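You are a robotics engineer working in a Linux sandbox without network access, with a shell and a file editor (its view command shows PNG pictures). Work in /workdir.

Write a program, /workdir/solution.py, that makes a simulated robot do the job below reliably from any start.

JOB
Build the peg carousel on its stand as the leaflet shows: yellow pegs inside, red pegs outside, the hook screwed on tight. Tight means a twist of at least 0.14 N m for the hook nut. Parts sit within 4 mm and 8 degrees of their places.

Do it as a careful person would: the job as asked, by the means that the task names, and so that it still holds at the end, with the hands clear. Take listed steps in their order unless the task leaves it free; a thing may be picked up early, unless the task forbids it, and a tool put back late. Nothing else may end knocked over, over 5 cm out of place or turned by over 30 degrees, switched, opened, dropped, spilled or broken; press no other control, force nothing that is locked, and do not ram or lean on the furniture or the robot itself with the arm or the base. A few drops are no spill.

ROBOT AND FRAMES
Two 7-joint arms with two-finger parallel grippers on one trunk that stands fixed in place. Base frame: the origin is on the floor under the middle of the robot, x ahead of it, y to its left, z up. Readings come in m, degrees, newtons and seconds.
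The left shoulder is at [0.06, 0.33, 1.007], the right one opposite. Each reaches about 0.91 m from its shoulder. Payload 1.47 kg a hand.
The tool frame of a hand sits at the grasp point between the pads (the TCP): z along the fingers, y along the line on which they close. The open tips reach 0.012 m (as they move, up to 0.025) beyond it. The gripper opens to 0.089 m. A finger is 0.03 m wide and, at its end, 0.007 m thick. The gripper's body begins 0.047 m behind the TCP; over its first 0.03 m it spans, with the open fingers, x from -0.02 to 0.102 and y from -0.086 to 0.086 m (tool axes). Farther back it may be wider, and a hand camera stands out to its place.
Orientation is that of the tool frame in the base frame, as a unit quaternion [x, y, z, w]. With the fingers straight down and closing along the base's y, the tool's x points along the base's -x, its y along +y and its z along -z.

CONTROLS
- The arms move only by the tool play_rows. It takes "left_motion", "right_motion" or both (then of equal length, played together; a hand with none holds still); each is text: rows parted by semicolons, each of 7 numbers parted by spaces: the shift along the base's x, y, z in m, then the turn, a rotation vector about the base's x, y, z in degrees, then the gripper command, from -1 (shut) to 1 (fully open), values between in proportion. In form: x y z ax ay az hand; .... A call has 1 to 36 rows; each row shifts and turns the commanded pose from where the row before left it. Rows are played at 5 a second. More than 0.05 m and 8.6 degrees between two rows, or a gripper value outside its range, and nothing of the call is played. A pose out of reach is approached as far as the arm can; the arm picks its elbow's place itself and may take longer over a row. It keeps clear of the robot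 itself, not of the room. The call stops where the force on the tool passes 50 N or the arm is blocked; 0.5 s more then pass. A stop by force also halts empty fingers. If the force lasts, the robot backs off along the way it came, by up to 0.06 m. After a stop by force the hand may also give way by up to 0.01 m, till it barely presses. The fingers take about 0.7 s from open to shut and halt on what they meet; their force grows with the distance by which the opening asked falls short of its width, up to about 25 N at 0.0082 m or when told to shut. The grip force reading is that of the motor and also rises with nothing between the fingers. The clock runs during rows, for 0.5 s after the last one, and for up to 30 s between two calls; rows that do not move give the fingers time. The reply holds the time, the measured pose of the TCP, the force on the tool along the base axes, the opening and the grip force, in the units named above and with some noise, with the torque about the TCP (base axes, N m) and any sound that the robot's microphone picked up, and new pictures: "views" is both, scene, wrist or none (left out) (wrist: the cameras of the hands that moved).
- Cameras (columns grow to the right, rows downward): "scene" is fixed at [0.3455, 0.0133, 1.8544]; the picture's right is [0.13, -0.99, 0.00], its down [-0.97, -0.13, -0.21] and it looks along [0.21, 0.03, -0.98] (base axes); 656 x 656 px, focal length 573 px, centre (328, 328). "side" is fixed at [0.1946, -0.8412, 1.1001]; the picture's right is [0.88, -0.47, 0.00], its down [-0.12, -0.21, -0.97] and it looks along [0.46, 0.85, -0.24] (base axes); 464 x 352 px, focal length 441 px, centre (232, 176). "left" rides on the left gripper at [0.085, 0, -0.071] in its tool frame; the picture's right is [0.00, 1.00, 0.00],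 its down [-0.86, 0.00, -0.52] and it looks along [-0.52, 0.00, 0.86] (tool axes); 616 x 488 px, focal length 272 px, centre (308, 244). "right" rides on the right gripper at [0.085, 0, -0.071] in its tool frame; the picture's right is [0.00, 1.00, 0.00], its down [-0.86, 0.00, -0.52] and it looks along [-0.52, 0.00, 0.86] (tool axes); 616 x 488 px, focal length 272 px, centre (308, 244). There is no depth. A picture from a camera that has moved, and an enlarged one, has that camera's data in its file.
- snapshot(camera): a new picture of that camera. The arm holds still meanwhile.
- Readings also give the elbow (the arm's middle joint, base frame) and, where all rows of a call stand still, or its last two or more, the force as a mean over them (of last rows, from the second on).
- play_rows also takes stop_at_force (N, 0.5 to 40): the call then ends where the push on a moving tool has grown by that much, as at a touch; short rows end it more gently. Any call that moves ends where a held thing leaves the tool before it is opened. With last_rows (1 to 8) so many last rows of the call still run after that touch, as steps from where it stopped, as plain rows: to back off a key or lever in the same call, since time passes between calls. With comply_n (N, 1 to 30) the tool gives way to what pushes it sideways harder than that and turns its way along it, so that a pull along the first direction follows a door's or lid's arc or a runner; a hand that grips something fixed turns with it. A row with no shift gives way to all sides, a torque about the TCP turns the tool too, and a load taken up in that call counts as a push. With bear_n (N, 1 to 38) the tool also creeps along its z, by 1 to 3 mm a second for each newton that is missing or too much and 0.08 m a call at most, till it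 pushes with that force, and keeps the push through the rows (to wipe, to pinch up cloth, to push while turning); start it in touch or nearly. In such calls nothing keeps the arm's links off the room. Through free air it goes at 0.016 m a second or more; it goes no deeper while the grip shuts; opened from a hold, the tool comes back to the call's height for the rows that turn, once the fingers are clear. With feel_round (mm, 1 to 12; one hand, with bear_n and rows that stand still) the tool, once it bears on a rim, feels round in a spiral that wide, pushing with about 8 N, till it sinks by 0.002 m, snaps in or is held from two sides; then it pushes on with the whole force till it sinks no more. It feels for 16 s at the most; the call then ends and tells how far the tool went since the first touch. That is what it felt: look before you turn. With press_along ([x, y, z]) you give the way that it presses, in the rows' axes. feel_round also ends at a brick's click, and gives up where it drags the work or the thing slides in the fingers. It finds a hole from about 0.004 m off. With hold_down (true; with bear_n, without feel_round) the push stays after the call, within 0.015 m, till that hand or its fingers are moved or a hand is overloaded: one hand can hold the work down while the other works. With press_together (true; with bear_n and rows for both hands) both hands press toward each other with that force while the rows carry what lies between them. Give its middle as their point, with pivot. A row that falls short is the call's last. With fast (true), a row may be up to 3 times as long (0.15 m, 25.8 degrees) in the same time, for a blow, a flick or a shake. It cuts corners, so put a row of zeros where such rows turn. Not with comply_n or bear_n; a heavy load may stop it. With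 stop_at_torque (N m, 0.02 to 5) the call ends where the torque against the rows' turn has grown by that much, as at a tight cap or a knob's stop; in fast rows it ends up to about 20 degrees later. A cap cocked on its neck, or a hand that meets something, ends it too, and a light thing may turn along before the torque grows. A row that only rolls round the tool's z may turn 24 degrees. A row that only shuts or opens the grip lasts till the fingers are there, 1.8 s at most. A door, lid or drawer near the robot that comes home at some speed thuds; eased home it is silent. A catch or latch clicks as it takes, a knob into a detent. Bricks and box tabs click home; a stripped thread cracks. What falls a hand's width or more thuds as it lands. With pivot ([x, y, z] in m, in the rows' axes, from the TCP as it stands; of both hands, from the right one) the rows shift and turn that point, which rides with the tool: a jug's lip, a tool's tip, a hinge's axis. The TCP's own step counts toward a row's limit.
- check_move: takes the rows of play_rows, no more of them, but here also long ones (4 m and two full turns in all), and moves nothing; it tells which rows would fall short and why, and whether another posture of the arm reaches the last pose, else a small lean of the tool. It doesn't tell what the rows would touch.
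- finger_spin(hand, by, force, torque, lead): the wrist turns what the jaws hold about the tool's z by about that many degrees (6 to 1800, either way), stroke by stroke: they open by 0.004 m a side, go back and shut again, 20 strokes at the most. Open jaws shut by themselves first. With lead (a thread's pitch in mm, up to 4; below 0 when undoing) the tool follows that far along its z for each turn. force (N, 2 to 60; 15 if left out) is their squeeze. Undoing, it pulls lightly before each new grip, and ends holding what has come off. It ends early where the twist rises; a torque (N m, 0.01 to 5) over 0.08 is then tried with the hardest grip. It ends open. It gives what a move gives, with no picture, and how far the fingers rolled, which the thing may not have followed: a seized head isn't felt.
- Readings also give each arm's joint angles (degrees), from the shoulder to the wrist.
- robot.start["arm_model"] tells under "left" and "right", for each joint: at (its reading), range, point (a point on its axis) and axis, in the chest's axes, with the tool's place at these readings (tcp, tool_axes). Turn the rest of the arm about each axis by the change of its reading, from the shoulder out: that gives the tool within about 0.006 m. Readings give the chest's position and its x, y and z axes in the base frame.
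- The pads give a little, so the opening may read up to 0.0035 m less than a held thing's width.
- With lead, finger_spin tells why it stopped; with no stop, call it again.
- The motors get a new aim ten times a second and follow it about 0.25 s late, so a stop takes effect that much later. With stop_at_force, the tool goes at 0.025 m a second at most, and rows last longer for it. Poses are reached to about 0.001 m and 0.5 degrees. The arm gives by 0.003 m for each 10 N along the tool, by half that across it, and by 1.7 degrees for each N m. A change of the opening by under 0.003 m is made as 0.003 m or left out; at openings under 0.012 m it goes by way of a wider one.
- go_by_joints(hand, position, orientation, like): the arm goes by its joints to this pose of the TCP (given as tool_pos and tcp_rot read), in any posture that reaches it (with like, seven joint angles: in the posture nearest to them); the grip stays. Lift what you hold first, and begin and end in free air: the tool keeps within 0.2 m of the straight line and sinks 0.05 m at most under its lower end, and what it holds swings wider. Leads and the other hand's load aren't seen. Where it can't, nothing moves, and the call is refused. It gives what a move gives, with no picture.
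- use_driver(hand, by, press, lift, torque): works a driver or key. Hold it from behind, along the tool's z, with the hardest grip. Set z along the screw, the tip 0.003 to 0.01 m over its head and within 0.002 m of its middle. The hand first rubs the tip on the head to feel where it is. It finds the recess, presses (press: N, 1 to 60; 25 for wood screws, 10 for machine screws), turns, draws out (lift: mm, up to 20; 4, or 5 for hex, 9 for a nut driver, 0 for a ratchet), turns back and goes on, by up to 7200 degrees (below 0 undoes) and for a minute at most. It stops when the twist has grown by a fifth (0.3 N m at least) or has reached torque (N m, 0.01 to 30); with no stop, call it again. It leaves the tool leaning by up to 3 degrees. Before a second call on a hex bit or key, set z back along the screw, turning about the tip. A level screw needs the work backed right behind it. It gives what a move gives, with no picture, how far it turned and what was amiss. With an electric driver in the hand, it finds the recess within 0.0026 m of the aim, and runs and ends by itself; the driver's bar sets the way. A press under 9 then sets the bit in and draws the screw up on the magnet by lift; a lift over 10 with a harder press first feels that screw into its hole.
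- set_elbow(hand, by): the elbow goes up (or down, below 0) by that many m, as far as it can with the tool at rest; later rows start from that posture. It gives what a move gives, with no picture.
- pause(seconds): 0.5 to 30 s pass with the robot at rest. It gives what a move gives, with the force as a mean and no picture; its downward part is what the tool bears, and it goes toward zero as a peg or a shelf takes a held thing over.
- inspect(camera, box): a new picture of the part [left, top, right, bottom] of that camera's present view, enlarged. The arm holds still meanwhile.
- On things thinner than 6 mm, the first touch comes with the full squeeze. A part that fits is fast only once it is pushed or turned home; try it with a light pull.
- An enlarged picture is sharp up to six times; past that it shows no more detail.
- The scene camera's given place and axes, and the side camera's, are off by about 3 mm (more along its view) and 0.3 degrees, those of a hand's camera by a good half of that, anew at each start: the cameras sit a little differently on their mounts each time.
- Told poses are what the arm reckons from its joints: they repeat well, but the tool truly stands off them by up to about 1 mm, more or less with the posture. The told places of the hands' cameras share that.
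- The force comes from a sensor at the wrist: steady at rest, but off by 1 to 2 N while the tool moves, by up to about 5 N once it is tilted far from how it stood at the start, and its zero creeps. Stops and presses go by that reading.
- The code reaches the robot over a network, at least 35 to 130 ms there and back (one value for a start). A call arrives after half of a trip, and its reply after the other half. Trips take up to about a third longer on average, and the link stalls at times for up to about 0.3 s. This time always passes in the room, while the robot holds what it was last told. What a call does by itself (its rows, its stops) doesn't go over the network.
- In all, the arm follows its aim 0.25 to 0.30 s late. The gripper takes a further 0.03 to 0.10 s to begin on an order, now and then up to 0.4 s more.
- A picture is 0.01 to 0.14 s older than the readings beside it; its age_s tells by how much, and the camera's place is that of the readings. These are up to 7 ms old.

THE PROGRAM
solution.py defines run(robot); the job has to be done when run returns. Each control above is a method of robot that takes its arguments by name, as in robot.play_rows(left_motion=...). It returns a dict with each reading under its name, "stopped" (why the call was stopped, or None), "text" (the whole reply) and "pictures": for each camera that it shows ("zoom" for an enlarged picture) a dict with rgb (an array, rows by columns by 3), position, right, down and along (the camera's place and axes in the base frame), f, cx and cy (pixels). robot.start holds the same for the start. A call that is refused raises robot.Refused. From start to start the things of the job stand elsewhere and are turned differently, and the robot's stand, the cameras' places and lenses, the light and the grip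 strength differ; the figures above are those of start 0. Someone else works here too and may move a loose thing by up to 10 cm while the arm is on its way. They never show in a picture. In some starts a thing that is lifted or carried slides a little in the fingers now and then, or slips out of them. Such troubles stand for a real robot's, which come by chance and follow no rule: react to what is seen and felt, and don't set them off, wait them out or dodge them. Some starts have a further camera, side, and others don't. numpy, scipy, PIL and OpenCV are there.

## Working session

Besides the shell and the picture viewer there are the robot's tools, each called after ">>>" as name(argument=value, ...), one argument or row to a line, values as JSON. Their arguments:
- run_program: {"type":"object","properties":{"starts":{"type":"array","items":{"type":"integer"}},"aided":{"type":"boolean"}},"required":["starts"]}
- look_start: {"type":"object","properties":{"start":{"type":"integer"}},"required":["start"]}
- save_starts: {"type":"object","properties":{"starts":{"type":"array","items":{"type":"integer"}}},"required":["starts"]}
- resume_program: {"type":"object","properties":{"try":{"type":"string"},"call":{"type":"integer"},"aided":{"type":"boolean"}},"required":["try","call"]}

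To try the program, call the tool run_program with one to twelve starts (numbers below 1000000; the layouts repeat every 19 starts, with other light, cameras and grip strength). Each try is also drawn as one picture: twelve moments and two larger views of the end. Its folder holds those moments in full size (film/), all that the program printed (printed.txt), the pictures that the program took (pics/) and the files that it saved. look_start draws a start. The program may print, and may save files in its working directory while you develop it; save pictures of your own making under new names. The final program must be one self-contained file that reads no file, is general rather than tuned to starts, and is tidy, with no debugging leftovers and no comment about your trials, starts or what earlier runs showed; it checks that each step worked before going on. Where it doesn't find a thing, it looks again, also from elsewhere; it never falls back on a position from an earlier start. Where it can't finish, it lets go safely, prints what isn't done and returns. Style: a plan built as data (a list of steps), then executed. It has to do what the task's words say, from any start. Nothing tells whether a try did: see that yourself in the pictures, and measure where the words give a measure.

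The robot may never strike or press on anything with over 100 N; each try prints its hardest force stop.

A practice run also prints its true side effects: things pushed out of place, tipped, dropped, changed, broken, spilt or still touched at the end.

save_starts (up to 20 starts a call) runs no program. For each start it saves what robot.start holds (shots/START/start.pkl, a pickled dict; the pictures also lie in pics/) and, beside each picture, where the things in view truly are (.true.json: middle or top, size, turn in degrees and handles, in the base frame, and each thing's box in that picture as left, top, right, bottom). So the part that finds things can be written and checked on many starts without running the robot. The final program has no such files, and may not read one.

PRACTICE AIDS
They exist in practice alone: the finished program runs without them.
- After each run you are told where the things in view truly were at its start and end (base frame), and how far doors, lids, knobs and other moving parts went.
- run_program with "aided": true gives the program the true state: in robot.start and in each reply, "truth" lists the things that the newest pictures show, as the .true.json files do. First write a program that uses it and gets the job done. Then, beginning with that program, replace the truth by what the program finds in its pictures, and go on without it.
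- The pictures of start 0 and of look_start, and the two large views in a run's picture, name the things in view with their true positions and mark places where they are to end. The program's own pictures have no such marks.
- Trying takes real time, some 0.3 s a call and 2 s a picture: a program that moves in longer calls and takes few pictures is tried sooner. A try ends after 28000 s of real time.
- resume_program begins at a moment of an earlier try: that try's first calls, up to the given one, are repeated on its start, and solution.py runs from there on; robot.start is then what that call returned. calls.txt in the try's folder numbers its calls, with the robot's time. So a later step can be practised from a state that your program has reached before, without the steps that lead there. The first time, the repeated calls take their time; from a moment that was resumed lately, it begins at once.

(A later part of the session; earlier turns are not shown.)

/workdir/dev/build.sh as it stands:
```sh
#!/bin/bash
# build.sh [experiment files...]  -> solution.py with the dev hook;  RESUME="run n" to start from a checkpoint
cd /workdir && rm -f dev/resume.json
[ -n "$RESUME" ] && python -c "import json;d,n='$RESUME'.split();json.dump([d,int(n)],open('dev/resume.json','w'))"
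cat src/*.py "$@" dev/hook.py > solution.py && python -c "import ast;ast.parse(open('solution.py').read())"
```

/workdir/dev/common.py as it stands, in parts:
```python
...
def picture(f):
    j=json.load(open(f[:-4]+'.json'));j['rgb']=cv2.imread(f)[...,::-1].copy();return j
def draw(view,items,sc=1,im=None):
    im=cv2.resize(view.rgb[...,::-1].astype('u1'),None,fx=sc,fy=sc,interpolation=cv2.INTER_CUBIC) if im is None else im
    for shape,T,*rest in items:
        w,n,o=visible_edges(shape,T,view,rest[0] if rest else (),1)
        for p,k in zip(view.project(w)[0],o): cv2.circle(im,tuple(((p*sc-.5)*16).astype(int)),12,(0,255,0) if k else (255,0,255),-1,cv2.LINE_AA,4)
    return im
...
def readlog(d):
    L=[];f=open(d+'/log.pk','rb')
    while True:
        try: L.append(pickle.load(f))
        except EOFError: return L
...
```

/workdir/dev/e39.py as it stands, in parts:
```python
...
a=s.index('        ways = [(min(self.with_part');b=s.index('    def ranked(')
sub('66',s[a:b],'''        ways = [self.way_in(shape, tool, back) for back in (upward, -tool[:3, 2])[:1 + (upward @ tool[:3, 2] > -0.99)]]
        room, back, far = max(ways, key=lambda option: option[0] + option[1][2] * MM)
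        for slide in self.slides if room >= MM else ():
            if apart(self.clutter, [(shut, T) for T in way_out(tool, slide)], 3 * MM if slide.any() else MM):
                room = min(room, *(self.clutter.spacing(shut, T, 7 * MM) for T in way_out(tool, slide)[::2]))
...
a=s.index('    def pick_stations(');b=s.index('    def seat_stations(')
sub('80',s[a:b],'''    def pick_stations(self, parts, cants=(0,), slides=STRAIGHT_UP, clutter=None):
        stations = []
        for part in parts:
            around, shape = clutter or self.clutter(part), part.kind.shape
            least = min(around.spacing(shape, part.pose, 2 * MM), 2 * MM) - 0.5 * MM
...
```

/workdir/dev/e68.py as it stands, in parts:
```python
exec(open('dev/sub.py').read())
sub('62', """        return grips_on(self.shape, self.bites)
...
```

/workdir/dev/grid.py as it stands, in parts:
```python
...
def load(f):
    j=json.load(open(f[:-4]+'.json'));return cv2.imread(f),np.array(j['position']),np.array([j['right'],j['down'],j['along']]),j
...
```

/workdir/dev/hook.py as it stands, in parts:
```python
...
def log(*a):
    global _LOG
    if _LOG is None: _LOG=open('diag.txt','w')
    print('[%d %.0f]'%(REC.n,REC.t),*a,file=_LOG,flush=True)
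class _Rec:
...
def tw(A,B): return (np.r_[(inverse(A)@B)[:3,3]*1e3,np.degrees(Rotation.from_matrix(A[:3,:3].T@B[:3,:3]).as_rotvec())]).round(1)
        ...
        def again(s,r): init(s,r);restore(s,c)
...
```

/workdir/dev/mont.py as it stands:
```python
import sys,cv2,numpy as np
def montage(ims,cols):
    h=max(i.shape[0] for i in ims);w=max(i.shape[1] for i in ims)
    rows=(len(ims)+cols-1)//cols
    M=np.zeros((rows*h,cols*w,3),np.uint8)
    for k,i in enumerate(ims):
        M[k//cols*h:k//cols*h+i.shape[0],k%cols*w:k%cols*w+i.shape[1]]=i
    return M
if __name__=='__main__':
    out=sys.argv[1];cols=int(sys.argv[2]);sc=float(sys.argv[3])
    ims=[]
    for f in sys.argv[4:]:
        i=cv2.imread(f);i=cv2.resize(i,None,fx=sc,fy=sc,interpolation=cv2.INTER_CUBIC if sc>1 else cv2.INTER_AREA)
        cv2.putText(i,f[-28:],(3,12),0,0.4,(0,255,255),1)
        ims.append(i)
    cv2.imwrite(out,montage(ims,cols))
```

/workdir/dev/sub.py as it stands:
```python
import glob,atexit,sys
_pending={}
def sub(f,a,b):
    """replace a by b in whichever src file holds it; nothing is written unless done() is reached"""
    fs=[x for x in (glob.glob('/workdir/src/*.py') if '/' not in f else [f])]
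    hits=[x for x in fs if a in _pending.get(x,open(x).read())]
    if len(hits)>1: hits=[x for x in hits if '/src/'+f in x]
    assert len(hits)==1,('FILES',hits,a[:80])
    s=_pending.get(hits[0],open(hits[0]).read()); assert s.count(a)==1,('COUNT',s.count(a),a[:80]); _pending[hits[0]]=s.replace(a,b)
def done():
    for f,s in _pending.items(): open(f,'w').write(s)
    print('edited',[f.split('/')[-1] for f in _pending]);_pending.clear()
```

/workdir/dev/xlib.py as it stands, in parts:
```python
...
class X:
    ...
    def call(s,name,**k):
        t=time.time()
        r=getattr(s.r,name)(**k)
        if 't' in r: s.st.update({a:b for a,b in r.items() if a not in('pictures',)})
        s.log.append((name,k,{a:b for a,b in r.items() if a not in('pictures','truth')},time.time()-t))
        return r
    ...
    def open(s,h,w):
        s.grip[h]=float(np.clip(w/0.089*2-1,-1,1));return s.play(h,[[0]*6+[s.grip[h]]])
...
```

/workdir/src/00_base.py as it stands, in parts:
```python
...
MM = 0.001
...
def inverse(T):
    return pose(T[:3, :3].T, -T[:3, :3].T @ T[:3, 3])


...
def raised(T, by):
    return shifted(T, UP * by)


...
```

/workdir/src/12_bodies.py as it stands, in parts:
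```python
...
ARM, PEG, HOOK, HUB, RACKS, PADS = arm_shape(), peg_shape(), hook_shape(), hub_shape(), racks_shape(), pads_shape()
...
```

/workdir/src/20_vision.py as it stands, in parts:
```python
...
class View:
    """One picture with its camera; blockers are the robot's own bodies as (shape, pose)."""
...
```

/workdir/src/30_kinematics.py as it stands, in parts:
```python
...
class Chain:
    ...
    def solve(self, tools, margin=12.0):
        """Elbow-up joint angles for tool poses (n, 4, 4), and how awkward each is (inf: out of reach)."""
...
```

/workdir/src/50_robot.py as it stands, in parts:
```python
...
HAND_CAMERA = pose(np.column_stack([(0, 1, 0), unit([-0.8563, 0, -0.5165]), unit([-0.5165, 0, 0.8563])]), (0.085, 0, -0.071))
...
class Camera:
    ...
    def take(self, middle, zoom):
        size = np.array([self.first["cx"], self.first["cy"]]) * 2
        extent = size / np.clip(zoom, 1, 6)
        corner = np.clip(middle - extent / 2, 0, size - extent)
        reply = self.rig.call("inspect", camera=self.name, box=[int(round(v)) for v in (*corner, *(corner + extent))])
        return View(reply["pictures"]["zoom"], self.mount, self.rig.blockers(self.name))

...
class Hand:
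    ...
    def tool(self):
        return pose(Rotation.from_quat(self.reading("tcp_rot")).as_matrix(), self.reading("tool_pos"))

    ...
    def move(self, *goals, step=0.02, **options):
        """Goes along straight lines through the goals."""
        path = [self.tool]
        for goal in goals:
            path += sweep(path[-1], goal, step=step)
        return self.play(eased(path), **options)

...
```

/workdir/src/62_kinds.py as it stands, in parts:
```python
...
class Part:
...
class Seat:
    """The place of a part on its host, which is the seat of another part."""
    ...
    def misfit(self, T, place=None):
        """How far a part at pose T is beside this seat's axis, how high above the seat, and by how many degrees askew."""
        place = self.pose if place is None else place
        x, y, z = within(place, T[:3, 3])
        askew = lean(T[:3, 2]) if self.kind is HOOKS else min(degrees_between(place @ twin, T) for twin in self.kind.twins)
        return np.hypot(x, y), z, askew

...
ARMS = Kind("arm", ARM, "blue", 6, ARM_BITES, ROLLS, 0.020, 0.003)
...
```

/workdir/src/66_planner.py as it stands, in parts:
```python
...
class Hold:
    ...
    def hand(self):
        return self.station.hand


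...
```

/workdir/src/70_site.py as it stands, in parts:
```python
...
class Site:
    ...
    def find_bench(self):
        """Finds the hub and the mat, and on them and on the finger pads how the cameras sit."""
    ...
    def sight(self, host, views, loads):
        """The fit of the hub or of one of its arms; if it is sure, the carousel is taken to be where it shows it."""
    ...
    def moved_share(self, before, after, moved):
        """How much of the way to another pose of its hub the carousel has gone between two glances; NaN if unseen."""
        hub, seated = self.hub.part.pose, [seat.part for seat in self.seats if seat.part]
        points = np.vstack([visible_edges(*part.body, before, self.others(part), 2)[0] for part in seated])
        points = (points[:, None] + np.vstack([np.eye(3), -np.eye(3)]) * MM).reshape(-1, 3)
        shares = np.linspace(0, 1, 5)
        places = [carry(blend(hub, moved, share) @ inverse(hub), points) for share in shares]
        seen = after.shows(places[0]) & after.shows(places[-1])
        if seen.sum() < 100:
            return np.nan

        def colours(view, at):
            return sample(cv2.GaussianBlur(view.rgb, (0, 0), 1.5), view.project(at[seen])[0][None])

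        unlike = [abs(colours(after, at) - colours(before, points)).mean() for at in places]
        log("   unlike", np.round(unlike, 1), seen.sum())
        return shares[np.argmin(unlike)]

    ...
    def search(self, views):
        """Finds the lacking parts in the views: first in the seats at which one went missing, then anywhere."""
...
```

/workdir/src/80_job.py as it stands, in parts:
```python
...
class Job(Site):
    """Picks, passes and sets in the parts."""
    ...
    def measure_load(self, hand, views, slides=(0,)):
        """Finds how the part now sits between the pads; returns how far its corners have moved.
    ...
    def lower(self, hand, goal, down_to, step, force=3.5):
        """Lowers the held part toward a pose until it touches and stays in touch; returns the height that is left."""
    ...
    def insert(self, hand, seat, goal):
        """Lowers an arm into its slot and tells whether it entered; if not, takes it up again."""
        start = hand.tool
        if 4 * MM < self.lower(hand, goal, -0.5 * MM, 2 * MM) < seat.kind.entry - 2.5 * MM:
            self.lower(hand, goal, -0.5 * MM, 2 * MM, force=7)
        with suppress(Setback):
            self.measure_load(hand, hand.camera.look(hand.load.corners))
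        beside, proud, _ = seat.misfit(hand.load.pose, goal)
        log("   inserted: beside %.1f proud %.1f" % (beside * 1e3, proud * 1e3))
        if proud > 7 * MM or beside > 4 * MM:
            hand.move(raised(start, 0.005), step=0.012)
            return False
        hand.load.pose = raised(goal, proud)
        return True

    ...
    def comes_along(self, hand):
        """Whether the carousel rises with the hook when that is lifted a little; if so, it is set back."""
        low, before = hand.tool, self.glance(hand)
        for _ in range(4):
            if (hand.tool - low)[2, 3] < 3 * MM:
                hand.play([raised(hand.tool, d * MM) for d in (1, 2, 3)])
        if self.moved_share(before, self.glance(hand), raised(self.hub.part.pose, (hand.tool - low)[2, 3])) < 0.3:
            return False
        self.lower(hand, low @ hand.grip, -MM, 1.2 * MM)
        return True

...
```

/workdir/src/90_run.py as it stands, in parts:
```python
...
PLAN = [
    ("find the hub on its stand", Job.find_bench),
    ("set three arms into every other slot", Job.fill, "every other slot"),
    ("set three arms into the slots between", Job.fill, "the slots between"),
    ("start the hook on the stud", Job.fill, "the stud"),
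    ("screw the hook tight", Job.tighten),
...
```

View /workdir/dev/m1.png

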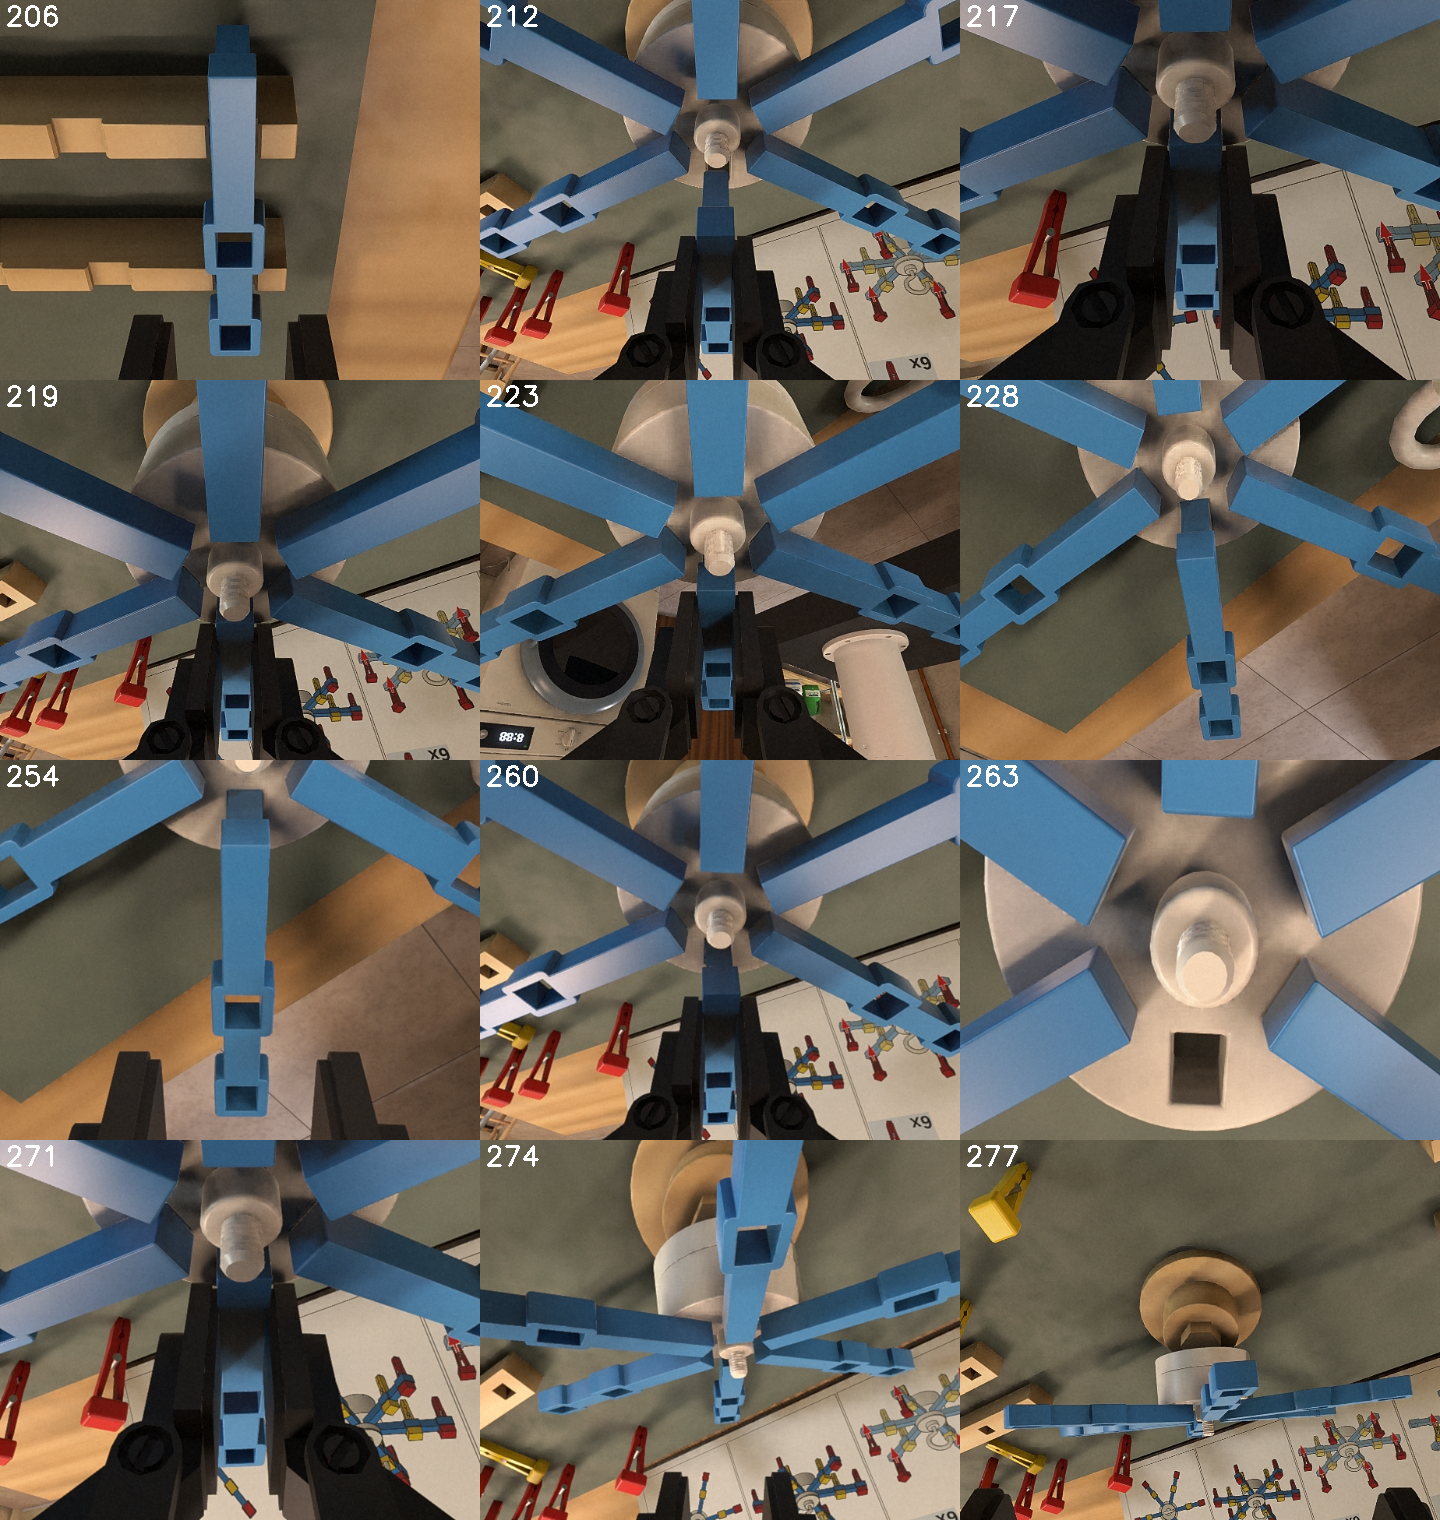

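```bash
cd /workdir && python - <<'E'
import glob,re
n=0
for f in sorted(glob.glob('runs/*/diag.txt')):
    L=open(f).read().split('\n')
    for i,l in enumerate(L):
        m=re.search(r'inserted: beside (\S+) proud (\S+)',l)
        if m:
            n+=1;b,p=map(float,m.groups())
            if b>2.8 or p>4.5:
                ctx=[x.split('] ',1)[1].strip()[:62] for x in L[max(0,i-7):i] if 'lowered' in x or 'in hand' in x or 'far' in x or 'SETB' in x]
                print(f.split('/')[1],l.split()[0],b,p,re.sub(' +',' ',' | '.join(ctx)))
print(n)
E
cat > dev/t50.py <<'E'
exec(open('/workdir/dev/common.py').read())
RUN='057_start196'
calls=[int(l.split()[0]) for l in open(f'/workdir/runs/{RUN}/calls.txt') if 'inspect' in l]
fs=sorted(glob.glob(f'/workdir/runs/{RUN}/pics/*_zoom.png'),key=lambda f:int(os.path.basename(f).split('_')[0]));PIC=dict(zip(calls,fs))
start=dict(readlog('/workdir/runs/056_start177')[0][3])
start['pictures']={c:picture(f'/workdir/runs/{RUN}/pics/000_{c}.png') for c in ('scene','left','right')}
class R:
    class Refused(Exception): pass
    def __init__(s): s.start=start;s.q=[]
    def inspect(s,camera,box): return {'pictures':{'zoom':picture(PIC[s.q.pop(0)])}}
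r=R();j=Job(r)
def place(hand,n,opening):
    T=View(picture(PIC[n]),hand.camera.mount).told@inverse(HAND_CAMERA) if n else hand.rest
    j.rig.readings.update({hand.name+'_tool_pos':T[:3,3],hand.name+'_tcp_rot':Rotation.from_matrix(T[:3,:3]).as_quat(),hand.name+'_opening':opening,hand.name+'_joint angles':hand.chain.solve(T[None],0)[0][0]})
    if hand.load: hand.load.pose=hand.tool@hand.grip
for h in j.hands: place(h,0,.089)
r.q=calls[:10]
def watch(hand,*a): place(hand.other,0,.089);place(hand,r.q[0],.089);return True
j.watch=watch;j.find_bench();print(j.bench.hub[:3,3],(j.bench.mat-j.bench.hub)[:3,3])
h=j.rig.hands['left'];place(h.other,0,.089);place(h,212,.0122)
seat=min(j.arm_seats,key=lambda s:np.linalg.norm((s.pose-h.tool)[:2,3]))
for s in j.arm_seats:
    if s is not seat: s.part=Part(ARMS,s.pose)
h.load=Part(ARMS,raised(seat.pose,ARMS.entry+.009));h.grip=inverse(h.tool)@h.load.pose
_fit=fit;FF=[]
def fit(*a,**k):
    f=_fit(*a,**k);FF.append(f);print('     fit',round(f.score,2),f.expected,tw(h.load.pose if a[0] is ARM else a[2],f.pose));return f
if __name__=='__main__':
  ims=[]
  for n in (212,217,219):
    place(h,n,.0122);r.q=[n];v=[h.camera.take(np.zeros(2),1)];before=h.load.pose
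    try: print(n,j.measure_load(h,v),h.load.score,np.round(seat.misfit(h.load.pose),4))
    except Setback as e: print(n,e)
    if n==212: j.sight(j.hub.part,v,[h.load.body])
    ims+=[np.hstack([draw(v[0],[(ARM,before)]),draw(v[0],[(ARM,h.load.pose)])])]
  cv2.imwrite('dev/m1.png',np.vstack(ims[:2]))
E
python dev/t50.py
```

```text
036_start1 [268 0.5 16.1 in hand 0.89 [ 0.9 0.4 0.8 0.3 -0.2 -0. ] | stop: stopped in row 6 (left hand): the force on the tool chan | lowered, left 15.5 [-0.3 0.2 -0.2] [ 0.02 -0.11 -0.01] | far 178 173 | in hand 0.87 [ 0.1 0. -0.6 -0. 0.4 -0. ]
036_start1 [278 0.7 16.0 in hand 0.91 [ 0.2 0. -0.3 0.1 -0.1 -0. ] | stop: stopped in row 6 (left hand): the force on the tool chan | lowered, left 16.0 [0.4 0.3 0.3] [-0.01 -0.08 -0.01] | far 180 172 | in hand 0.90 [-0.2 0.1 0.1 -0.1 0.1 0.1]
036_start16 [143 1.7 22.1 in hand 0.44 [ 0.3 -0.3 0.1 0.1 1.3 -0.3] | stop: stopped in row 3 (left hand): the force on the tool chan | lowered, left 24.1 [-0.2 0.4 -2.2] [-0.01 -0.03 0. ] | far 95 51 | in hand 0.62 [-1.7 0.1 1.9 -0. 0.2 0.3]
036_start16 [178 11.2 14.3 stop: stopped in row 5 (left hand): the force on the tool chan | lowered, left 18.0 [ 2.1 6.1 -11.3] [0.01 0.03 0.06] | far 225 226 | in hand 0.54 [-12.3 0. 4.1 0. -26.6 -0.2]
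036_start7 [211 0.0 18.2 stop: stopped in row 6 (left hand): the force on the tool chan | lowered, left 16.2 [ 0.2 -0.6 0.4] [ 0.03 -0.03 0. ] | far 179 243 | in hand 0.81 [-0. 0.3 -2. 0.1 -2.6 -0.3]
036_start7 [223 0.8 19.9 stop: stopped in row 7 (left hand): the force on the tool chan | lowered, left 16.5 [0.4 0.1 0. ] [0.03 0.05 0. ] | far 152 235 | in hand 0.80 [ 0. -0.1 -3.4 0. -3.6 -0.1]
037_start1 [284 0.8 19.0 in hand 0.69 [-3.1 -1.2 0.2 0.9 -0.4 -0.3] | stop: stopped in row 5 (left hand): the force on the tool chan | lowered, left 18.4 [ 0.9 -0.9 0.3] [-0.04 -0.11 -0.01] | far 122 79 | in hand 0.73 [ 0.8 -0. -0.8 0.2 0.3 0.2]
037_start7 [112 0.8 15.3 in hand 0.72 [-0. -0.8 2.4 0.3 -1.1 0.3] | stop: stopped in row 7 (left hand): the force on the tool chan | lowered, left 14.8 [ 1.7 1.2 -0.5] [ 0.05 -0.06 0. ] | far 101 46 | in hand 0.80 [-0.3 -0.1 -0.6 -0.2 0.3 -0.3]
037_start7 [118 3.2 2.4 in hand 0.80 [-0.2 0.1 -0.7 0.1 0.1 0.1] | stop: stopped in row 12 (left hand): the force on the tool cha | lowered, left 4.5 [ 3.2 1.1 -0.6] [ 0. -0.1 0. ] | far 101 57 | in hand 0.69 [-1.8 -0.4 2.1 -0.1 -0.5 -0.2]
037_start7 [169 0.2 15.5 in hand 0.79 [ 1.1 -0.4 -0.2 -0.7 -0.6 -0.1] | stop: stopped in row 6 (left hand): the force on the tool chan | lowered, left 15.9 [-0.3 0.5 0.1] [0. 0. 0.01] | far 195 190 | in hand 0.76 [ 0.4 0.4 0.3 -0.3 0. 0.2]
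038_start32 [110 0.7 13.1 stop: stopped in row 7 (right hand): the force on the tool cha | lowered, left 14.7 [ 0. 0. -0.2] [ 0. -0.01 0.03] | stop: stopped in row 5 (right hand): the force on the tool cha | lowered, left 12.9 [-0.2 -1.7 0.3] [-0.08 0.05 0.04] | far 49 42 | in hand 0.60 [ 0.1 -0. -0.2 0. -0. 0.1]
038_start32 [120 1.7 12.8 stop: stopped in row 7 (right hand): the force on the tool cha | lowered, left 16.6 [-0.4 -0.4 1.3] [0.04 0.02 0.02] | stop: stopped in row 4 (right hand): the force on the tool cha | lowered, left 12.4 [-0.4 -1.1 -1.4] [-0.15 0.04 0.03] | far 51 42 | in hand 0.77 [ 0.3 0. -0.3 0. 0.6 0.2]
038_start32 [127 1.6 12.7 stop: stopped in row 7 (right hand): the force on the tool cha | lowered, left 16.2 [0.1 0. 1.1] [-0.06 0. 0.01] | stop: stopped in row 5 (right hand): the force on the tool cha | lowered, left 12.3 [-0.3 -1.9 -1.6] [-0.06 -0.04 -0.01] | far 52 45 | in hand 0.62 [ 0.2 0. -0.4 0. 0.4 -0.1]
038_start32 [134 0.7 15.5 stop: stopped in row 8 (right hand): the force on the tool cha | lowered, left 15.6 [0.2 0. 2.1] [0.01 0.05 0.06] | stop: stopped in row 3 (right hand): the force on the tool cha | lowered, left 15.0 [-0.6 -0.6 0.2] [0.04 0.02 0.03] | far 53 45 | in hand 0.66 [ 0.5 -0.1 -0.3 -0.1 0.7 0.3]
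040_start107 [149 0.9 18.7 stop: stopped in row 6 (left hand): the force on the tool chan | stop: stopped in row 3 (left hand): the force on the tool chan | stop: stopped in row 3 (left hand): the force on the tool chan | lowered, left 18.8 [-1. 0.3 -0.2] [ 0.02 -0.05 -0.01] | far 132 69 | in hand 0.59 [-0.7 -0.5 0.1 0.5 -0.3 -0.3]
040_start110 [116 1.3 18.6 in hand 0.60 [ 0. -0.1 -0.3 0.4 -1.2 0. ] | stop: stopped in row 7 (left hand): the force on the tool chan | lowered, left 18.3 [-0.1 0.2 2.5] [ 0.02 0.06 -0.02] | far 106 44 | in hand 0.63 [ 1.7 -0. -0.3 0. 0.9 0.2]
045_start131 [131 3.1 -2.1 in hand 0.88 [ 2.1 -1. -1.1 0.6 0.1 0.1] | stop: stopped in row 12 (left hand): the force on the tool cha | lowered, left 0.2 [ 0.1 -0.2 1.9] [-0.03 -0.03 0. ] | far 134 67 | in hand 0.72 [-2.7 -0.3 2.2 0. -0.5 -0.2]
046_start138 [120 3.6 -1.7 far True 71 | in hand 0.91 [ 0.2 0.6 -0.9 -0.1 0. -0.3] | lowered, left 0.3 [-0.8 0. 2.5] [ 0.14 -0.07 0.01] | far True 50 | in hand 0.78 [-2.7 -0. 2. 0.1 -0.5 0.1]
047_start144 [171 4.5 -2.8 in hand 0.88 [ 0.3 -0.7 -0.1 -0.2 -0.1 0.4] | stop: stopped in row 12 (left hand): the force on the tool cha | lowered, left 0.6 [-0.6 -0.4 1.8] [-0.01 0.04 0. ] | far True 56 | in hand 0.82 [-4.7 -0.1 3.4 -0.4 -0.8 -0.3]
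049_start156 [324 0.7 18.2 stop: stopped in row 5 (left hand): the force on the tool chan | stop: stopped in row 5 (left hand): the force on the tool chan | lowered, left 13.0 [-0.2 0.5 1.4] [-0.23 0.03 -0.04] | lowered, left 2.5 [0.6 1.4 2.6] [-0.27 0.01 -0.01] | far True 86 | in hand 0.80 [ -3.5 0.2 -15.3 0.5 14.5 0.2]
050_start160 [160 3.3 -2.5 far True 56 | in hand 0.74 [-0.6 1.3 -0.7 -1. 0. 0.3] | lowered, left 0.6 [-0.5 -0.2 3.2] [0.01 0.02 0. ] | far True 49 | in hand 0.67 [-3. 0.2 3.1 -0.2 -0.8 -0.2]
050_start168 [174 1.1 19.7 stop: stopped in row 2 (left hand): the force on the tool chan | stop: stopped in row 2 (left hand): the force on the tool chan | stop: stopped in row 3 (left hand): the force on the tool chan | lowered, left 23.2 [-0.3 0.3 -2.2] [ 0. 0.03 -0.01] | far True 92 | in hand 0.74 [-2.6 -0.3 3.5 0.2 -1.8 -0.1]
053_start7 [251 1.1 17.1 stop: stopped in row 6 (left hand): the force on the tool chan | stop: stopped in row 2 (left hand): the force on the tool chan | lowered, left 16.7 [0.5 1.2 0.4] [ 0.09 0.03 -0.01] | stop: stopped in row 4 (left hand): the force on the tool chan | lowered, left 16.7 [-0.9 0.5 1.3] [-0.06 0.07 -0.04] | far True 195 | in hand 0.71 [ 0.5 0. -0.4 -0.3 0.3 0.1]
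554
[ 0.6299 -0.0599  0.8173] [-0.02   -0.0001 -0.069 ]
     fit 0.65 61 [-1.8  0.3  1.4 -0.4  2.2 -0.5]
     fit 0.89 61 [-1.6  0.3  1.  -0.4  3.1 -0.5]
212 0.00540810414655613 0.8939393939393939 [0.0016 0.03   3.1665]
     fit 0.89 49 [ 0.5  0.2  0.5 -0.   0.   0. ]
     fit 0.71 33 [ 1.3  0.   0.3 -0.   0.4  0.1]
217 0.001444218737523541 0.7105263157894737 [0.0024 0.0016 3.3234]
     fit 0.48 59 [ 0.3 -0.  -0.  -0.2  0.   0. ]
     fit 0.48 59 [ 0.1 -0.   0.  -0.3  0.  -0.2]
     fit 0.4 45 [-3.9 -0.1  6.1 -0.3 21.   0.1]
     fit 0.39 57 [ 0.4 -0.   5.5 -0.1  3.  -0.2]
     fit 0.24 57 [-7.1 -0.1  2.  -0.6 52.6  0.2]
     fit 0.37 70 [  2.2   0.    2.5   0.3 -25.    0.1]
     fit 0.3 56 [ 1.6 -0.1 21.3 -0.7 51.8  0.2]
     fit 0.22 45 [  5.    0.2   4.1   0.4 -22.9  -0.1]
     fit 0.43 76 [15.6  0.1 14.1 -1.1 62.2 -0. ]
     fit 0.28 70 [  2.9   0.    0.8   0.4 -27.1   0.1]
     fit 0.4 75 [18.2  0.2 15.  -1.2 64.5 -0.1]
     fit 0.06 28 [  42.     0.6   -9.     1.7 -106.6   -0.2]
219 0.000313365361073178 0.484375 [0.0019 0.0274 3.8705]
```

View /workdir/dev/m1.png

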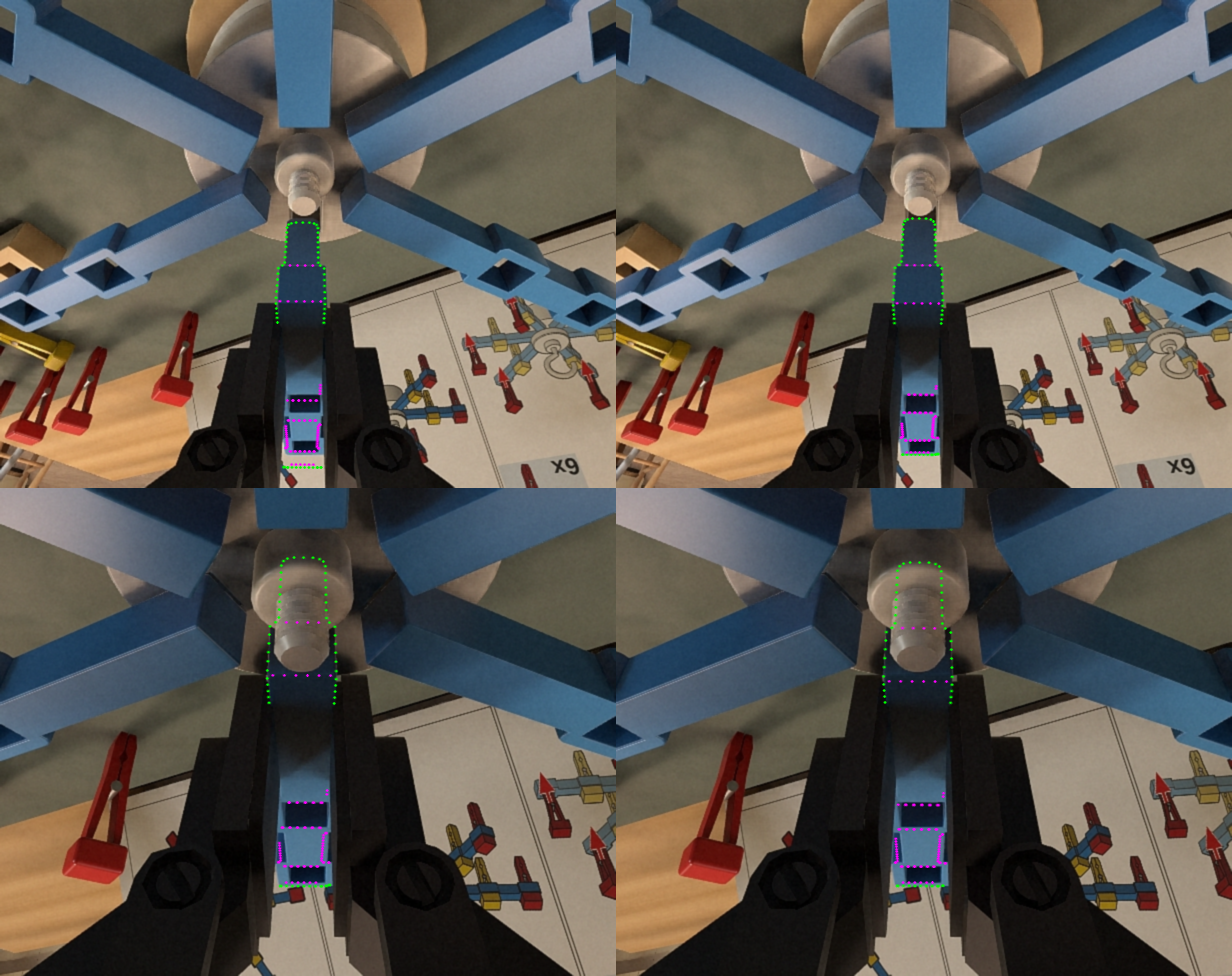

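```bash
cd /workdir && cat > dev/e69.py <<'E'
exec(open('dev/sub.py').read())
sub('80', '''        """Lowers an arm into its slot and tells whether it entered; if not, takes it up again."""
        start = hand.tool
        if 4 * MM < self.lower(hand, goal, -0.5 * MM, 2 * MM) < seat.kind.entry - 2.5 * MM:
            self.lower(hand, goal, -0.5 * MM, 2 * MM, force=7)
''', '''        """Lowers an arm into its slot and tells whether it entered; if not, takes it up again.

        An arm that is in its slot after all can lift the hub off its stand, so it is taken up in stages.
        """
        start, left = hand.tool, self.lower(hand, goal, -0.5 * MM, 2 * MM)
        if 4 * MM < left < seat.kind.entry - 2.5 * MM:
            left = self.lower(hand, goal, -0.5 * MM, 2 * MM, force=7)
''')
sub('80', '''        if proud > 7 * MM or beside > 4 * MM:
            hand.move(raised(start, 0.005), step=0.012)
            return False
''', '''        if proud > 9 * MM or beside > 12 * MM:
            low, inside = hand.tool, seat.kind.entry - 4 * MM - left
            if not any((hand.tool - low)[2, 3] < inside and self.comes_along(hand) for _ in range(6)):
                hand.move(raised(start, 0.005), step=0.012)
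                return False
            proud = left + self.lower(hand, low @ hand.grip, 0, 2 * MM, force=7)
''')
sub('80', '''"""Whether the carousel rises with the hook when that is lifted a little; if so, it is set back."""''',
 '''"""Whether the carousel rises with the held part when that is lifted a little; if so, it is set back."""''')
sub('70', '''hub, seated = self.hub.part.pose, [seat.part for seat in self.seats if seat.part]
''', '''hub, seated = self.hub.part.pose, [seat.part for seat in self.seats if seat.part] or [self.hub.part]
''')
done()
E
cat > dev/x19.py <<'E'

_ins,_tried=Job.insert,set()
def _insert(s,hand,seat,goal):
    if seat in _tried: return _ins(s,hand,seat,goal)
    _tried.add(seat);m=Seat.misfit;Seat.misfit=lambda *a:(0,0.015,0)
    try: r=_ins(s,hand,seat,goal)
    finally: Seat.misfit=m
    t=s.rig.call('snapshot',camera='scene').get('truth') or []
    log('FORCED',r,[round(x['centre'][2],3) for x in t if 'arm' in x['name'] and x['centre'][2]>.79]);return r
Job.insert=_insert
PLAN[:]=PLAN[:3]+[PLAN[5]]
SETBACKS_IN_A_ROW=3
E
python dev/e69.py && grep -n "^HUBS\|^ARMS" -A3 src/62_kinds.py | head -20 && dev/build.sh dev/x19.py && echo built
```

```text
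edited ['80_job.py', '70_site.py']
132:HUBS = Kind("hub", HUB, "light")
133:ARMS = Kind("arm", ARM, "blue", 6, ARM_BITES, ROLLS, 0.020, 0.003)
134-HOOKS = Kind("hook", HOOK, "white", 1, HOOK_BITES, EIGHTHS[1:], 0.011, 0.003, EIGHTHS)
135-YELLOW_PEGS = Kind("yellow peg", PEG, "yellow", 6, PEG_BITES, PEG_TURNS, 0.050, 0.018, HALF_TURNS, (0, 0, 0.011))
136-RED_PEGS = Kind("red peg", PEG, "red", 6, PEG_BITES, PEG_TURNS, 0.050, 0.018, HALF_TURNS, (0, 0, 0.011))
built
```

>>> run_program(
  starts=[196,144,160,138],
  aided=true,
)

```text
start 196: the program ran to its end; ended at 623 s after 415 calls; force stops 0; side effects: none; picture: runs/058_start196/film.png
truly, at the start (base frame, m): carousel arm middle [0.625, 0.34, 0.768], turned 0.0 degrees; hanging peg middle [0.647, -0.46, 0.779], turned -24.0 degrees; hanging peg middle [0.733, -0.345, 0.779], turned 9.0 degrees; carousel arm middle [0.736, 0.208, 0.756], turned 101.0 degrees; hanging peg middle [0.495, -0.102, 0.779], turned -11.0 degrees; hanging peg middle [0.737, -0.302, 0.779], turned -159.0 degrees; carousel arm middle [0.538, 0.229, 0.77], turned -27.0 degrees; hanging peg middle [0.459, -0.345, 0.779], turned 99.0 degrees; hanging peg middle [0.737, -0.213, 0.779], turned 27.0 degrees; carousel arm middle [0.552, 0.285, 0.769], turned 1.0 degrees; hanging peg middle [0.469, -0.297, 0.779], turned 81.0 degrees; hanging peg middle [0.508, -0.47, 0.779], turned -118.0 degrees; carousel arm middle [0.625, 0.164, 0.768], turned 0.0 degrees; hanging peg middle [0.541, -0.213, 0.779], turned -20.0 degrees; hanging peg middle [0.735, -0.41, 0.779], turned -57.0 degrees; carousel arm middle [0.609, 0.074, 0.758], turned 53.0 degrees
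truly, at the end (base frame, m): carousel arm middle [0.565, -0.097, 0.814], turned -150.0 degrees; hanging peg middle [0.647, -0.46, 0.779], turned -24.0 degrees; hanging peg middle [0.733, -0.345, 0.779], turned 9.0 degrees; carousel arm middle [0.565, -0.023, 0.814], turned 150.0 degrees; hanging peg middle [0.495, -0.102, 0.779], turned -11.0 degrees; hanging peg middle [0.737, -0.302, 0.779], turned -159.0 degrees; carousel arm middle [0.694, -0.098, 0.813], turned -30.0 degrees; hanging peg middle [0.459, -0.345, 0.779], turned 99.0 degrees; hanging peg middle [0.737, -0.213, 0.779], turned 27.0 degrees; carousel arm middle [0.694, -0.024, 0.814], turned 30.0 degrees; hanging peg middle [0.469, -0.297, 0.779], turned 81.0 degrees; hanging peg middle [0.508, -0.47, 0.779], turned -118.0 degrees; carousel arm middle [0.629, -0.135, 0.814], turned -90.0 degrees; hanging peg middle [0.541, -0.213, 0.779], turned -20.0 degrees; hanging peg middle [0.735, -0.41, 0.779], turned -57.0 degrees; carousel arm middle [0.63, 0.014, 0.814], turned 90.0 degrees
Setback: the arm slipped out of the fingers.
The carousel is built.
real 1417 s, cpu 143 s, calls 416

start 144: the program ran to its end; ended at 616 s after 419 calls; force stops 0; side effects: none; picture: runs/058_start144/film.png
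truly, at the start (base frame, m): carousel arm middle [0.575, 0.44, 0.768], turned 0.0 degrees; hanging peg middle [0.419, -0.18, 0.779], turned 6.0 degrees; hanging peg middle [0.525, -0.354, 0.779], turned -43.0 degrees; carousel arm middle [0.475, 0.419, 0.756], turned -103.0 degrees; hanging peg middle [0.419, 0.138, 0.779], turned -9.0 degrees; hanging peg middle [0.464, -0.345, 0.779], turned 7.0 degrees; carousel arm middle [0.676, 0.314, 0.756], turned 84.0 degrees; hanging peg middle [0.673, -0.3, 0.779], turned 47.0 degrees; hanging peg middle [0.691, -0.125, 0.779], turned 156.0 degrees; carousel arm middle [0.575, 0.308, 0.768], turned 0.0 degrees; hanging peg middle [0.388, -0.24, 0.77], turned -78.0 degrees; hanging peg middle [0.593, -0.339, 0.779], turned 14.0 degrees; carousel arm middle [0.575, 0.264, 0.768], turned 0.0 degrees; hanging peg middle [0.558, -0.028, 0.779], turned -70.0 degrees; hanging peg middle [0.501, -0.259, 0.779], turned -180.0 degrees; carousel arm middle [0.585, 0.179, 0.756], turned -59.0 degrees
truly, at the end (base frame, m): carousel arm middle [0.644, 0.003, 0.814], turned -30.0 degrees; hanging peg middle [0.419, -0.18, 0.779], turned 6.0 degrees; hanging peg middle [0.525, -0.354, 0.779], turned -43.0 degrees; carousel arm middle [0.515, 0.077, 0.814], turned 150.0 degrees; hanging peg middle [0.419, 0.138, 0.779], turned -9.0 degrees; hanging peg middle [0.464, -0.345, 0.779], turned 7.0 degrees; carousel arm middle [0.644, 0.077, 0.814], turned 30.0 degrees; hanging peg middle [0.673, -0.3, 0.779], turned 47.0 degrees; hanging peg middle [0.691, -0.125, 0.779], turned 156.0 degrees; carousel arm middle [0.58, 0.114, 0.813], turned 90.0 degrees; hanging peg middle [0.388, -0.24, 0.77], turned -78.0 degrees; hanging peg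 middle [0.593, -0.339, 0.779], turned 14.0 degrees; carousel arm middle [0.515, 0.003, 0.814], turned -150.0 degrees; hanging peg middle [0.459, 0.3, 0.779], turned 65.0 degrees; hanging peg middle [0.501, -0.259, 0.779], turned -180.0 degrees; carousel arm middle [0.58, -0.034, 0.814], turned -90.0 degrees
Setback: the fingers have no room at the arm.
Setback: the arm slipped out of the fingers.
The carousel is built.
real 1317 s, cpu 152 s, calls 420

start 160: the program ran to its end; ended at 598 s after 405 calls; force stops 0; side effects: none; picture: runs/058_start160/film.png
truly, at the start (base frame, m): carousel arm middle [0.574, 0.352, 0.778], turned -28.0 degrees; hanging peg middle [0.467, -0.304, 0.779], turned -83.0 degrees; hanging peg middle [0.668, -0.33, 0.779], turned 95.0 degrees; carousel arm middle [0.722, 0.325, 0.756], turned 162.0 degrees; hanging peg middle [0.473, -0.175, 0.779], turned 167.0 degrees; hanging peg middle [0.712, -0.243, 0.779], turned -99.0 degrees; carousel arm middle [0.496, 0.329, 0.756], turned -90.0 degrees; hanging peg middle [0.676, -0.417, 0.779], turned 165.0 degrees; hanging peg middle [0.611, -0.184, 0.779], turned -33.0 degrees; carousel arm middle [0.625, 0.258, 0.768], turned 0.0 degrees; hanging peg middle [0.465, -0.228, 0.779], turned 30.0 degrees; hanging peg middle [0.503, -0.422, 0.779], turned 28.0 degrees; carousel arm middle [0.506, 0.22, 0.756], turned -173.0 degrees; hanging peg middle [0.709, -0.053, 0.779], turned 50.0 degrees; hanging peg middle [0.71, -0.306, 0.779], turned 37.0 degrees; carousel arm middle [0.605, 0.127, 0.756], turned -114.0 degrees
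truly, at the end (base frame, m): carousel arm middle [0.694, -0.047, 0.814], turned -30.0 degrees; hanging peg middle [0.467, -0.304, 0.779], turned -83.0 degrees; hanging peg middle [0.668, -0.33, 0.779], turned 95.0 degrees; carousel arm middle [0.694, 0.027, 0.814], turned 30.0 degrees; hanging peg middle [0.473, -0.175, 0.779], turned 167.0 degrees; hanging peg middle [0.712, -0.243, 0.779], turned -99.0 degrees; carousel arm middle [0.566, 0.027, 0.814], turned 150.0 degrees; hanging peg middle [0.676, -0.417, 0.779], turned 165.0 degrees; hanging peg middle [0.611, -0.184, 0.779], turned -33.0 degrees; carousel arm middle [0.566, -0.047, 0.814], turned -150.0 degrees; hanging peg middle [0.465, -0.228, 0.779], turned 30.0 degrees; hanging peg middle [0.503, -0.422, 0.779], turned 28.0 degrees; carousel arm middle [0.63, -0.084, 0.814], turned -90.0 degrees; hanging peg middle [0.549, 0.17, 0.779], turned 4.0 degrees; hanging peg middle [0.71, -0.306, 0.779], turned 37.0 degrees; carousel arm middle [0.63, 0.064, 0.813], turned 90.0 degrees
The carousel is built.
real 1306 s, cpu 137 s, calls 406

start 138: the program ran to its end; ended at 591 s after 406 calls; force stops 0; side effects: none; picture: runs/058_start138/film.png
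truly, at the start (base frame, m): carousel arm middle [0.728, 0.439, 0.767], turned 176.0 degrees; hanging peg middle [0.785, -0.253, 0.779], turned 15.0 degrees; hanging peg middle [0.638, -0.356, 0.779], turned -40.0 degrees; carousel arm middle [0.591, 0.454, 0.751], turned -131.0 degrees; hanging peg middle [0.76, -0.146, 0.779], turned -58.0 degrees; hanging peg middle [0.771, -0.216, 0.779], turned -156.0 degrees; carousel arm middle [0.675, 0.352, 0.768], turned 0.0 degrees; hanging peg middle [0.751, -0.305, 0.779], turned 117.0 degrees; hanging peg middle [0.536, 0.032, 0.779], turned 69.0 degrees; carousel arm middle [0.536, 0.312, 0.756], turned 128.0 degrees; hanging peg middle [0.528, -0.361, 0.779], turned 110.0 degrees; hanging peg middle [0.653, -0.256, 0.78], turned 1.0 degrees; carousel arm middle [0.675, 0.264, 0.768], turned 0.0 degrees; hanging peg middle [0.722, -0.076, 0.779], turned -153.0 degrees; hanging peg middle [0.525, -0.293, 0.779], turned 112.0 degrees; carousel arm middle [0.688, 0.172, 0.756], turned 106.0 degrees
truly, at the end (base frame, m): carousel arm middle [0.681, 0.115, 0.814], turned 90.0 degrees; hanging peg middle [0.785, -0.253, 0.779], turned 15.0 degrees; hanging peg middle [0.638, -0.356, 0.779], turned -40.0 degrees; carousel arm middle [0.68, -0.034, 0.813], turned -90.0 degrees; hanging peg middle [0.76, -0.146, 0.779], turned -58.0 degrees; hanging peg middle [0.771, -0.216, 0.779], turned -156.0 degrees; carousel arm middle [0.745, 0.003, 0.814], turned -30.0 degrees; hanging peg middle [0.751, -0.305, 0.779], turned 117.0 degrees; hanging peg middle [0.536, 0.032, 0.779], turned 69.0 degrees; carousel arm middle [0.616, 0.077, 0.814], turned 150.0 degrees; hanging peg middle [0.528, -0.361, 0.779], turned 110.0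 degrees; hanging peg middle [0.653, -0.256, 0.779], turned 1.0 degrees; carousel arm middle [0.616, 0.003, 0.814], turned -150.0 degrees; hanging peg middle [0.722, -0.076, 0.779], turned -153.0 degrees; hanging peg middle [0.525, -0.293, 0.779], turned 112.0 degrees; carousel arm middle [0.745, 0.077, 0.814], turned 30.0 degrees
The carousel is built.
real 1288 s, cpu 119 s, calls 407
```

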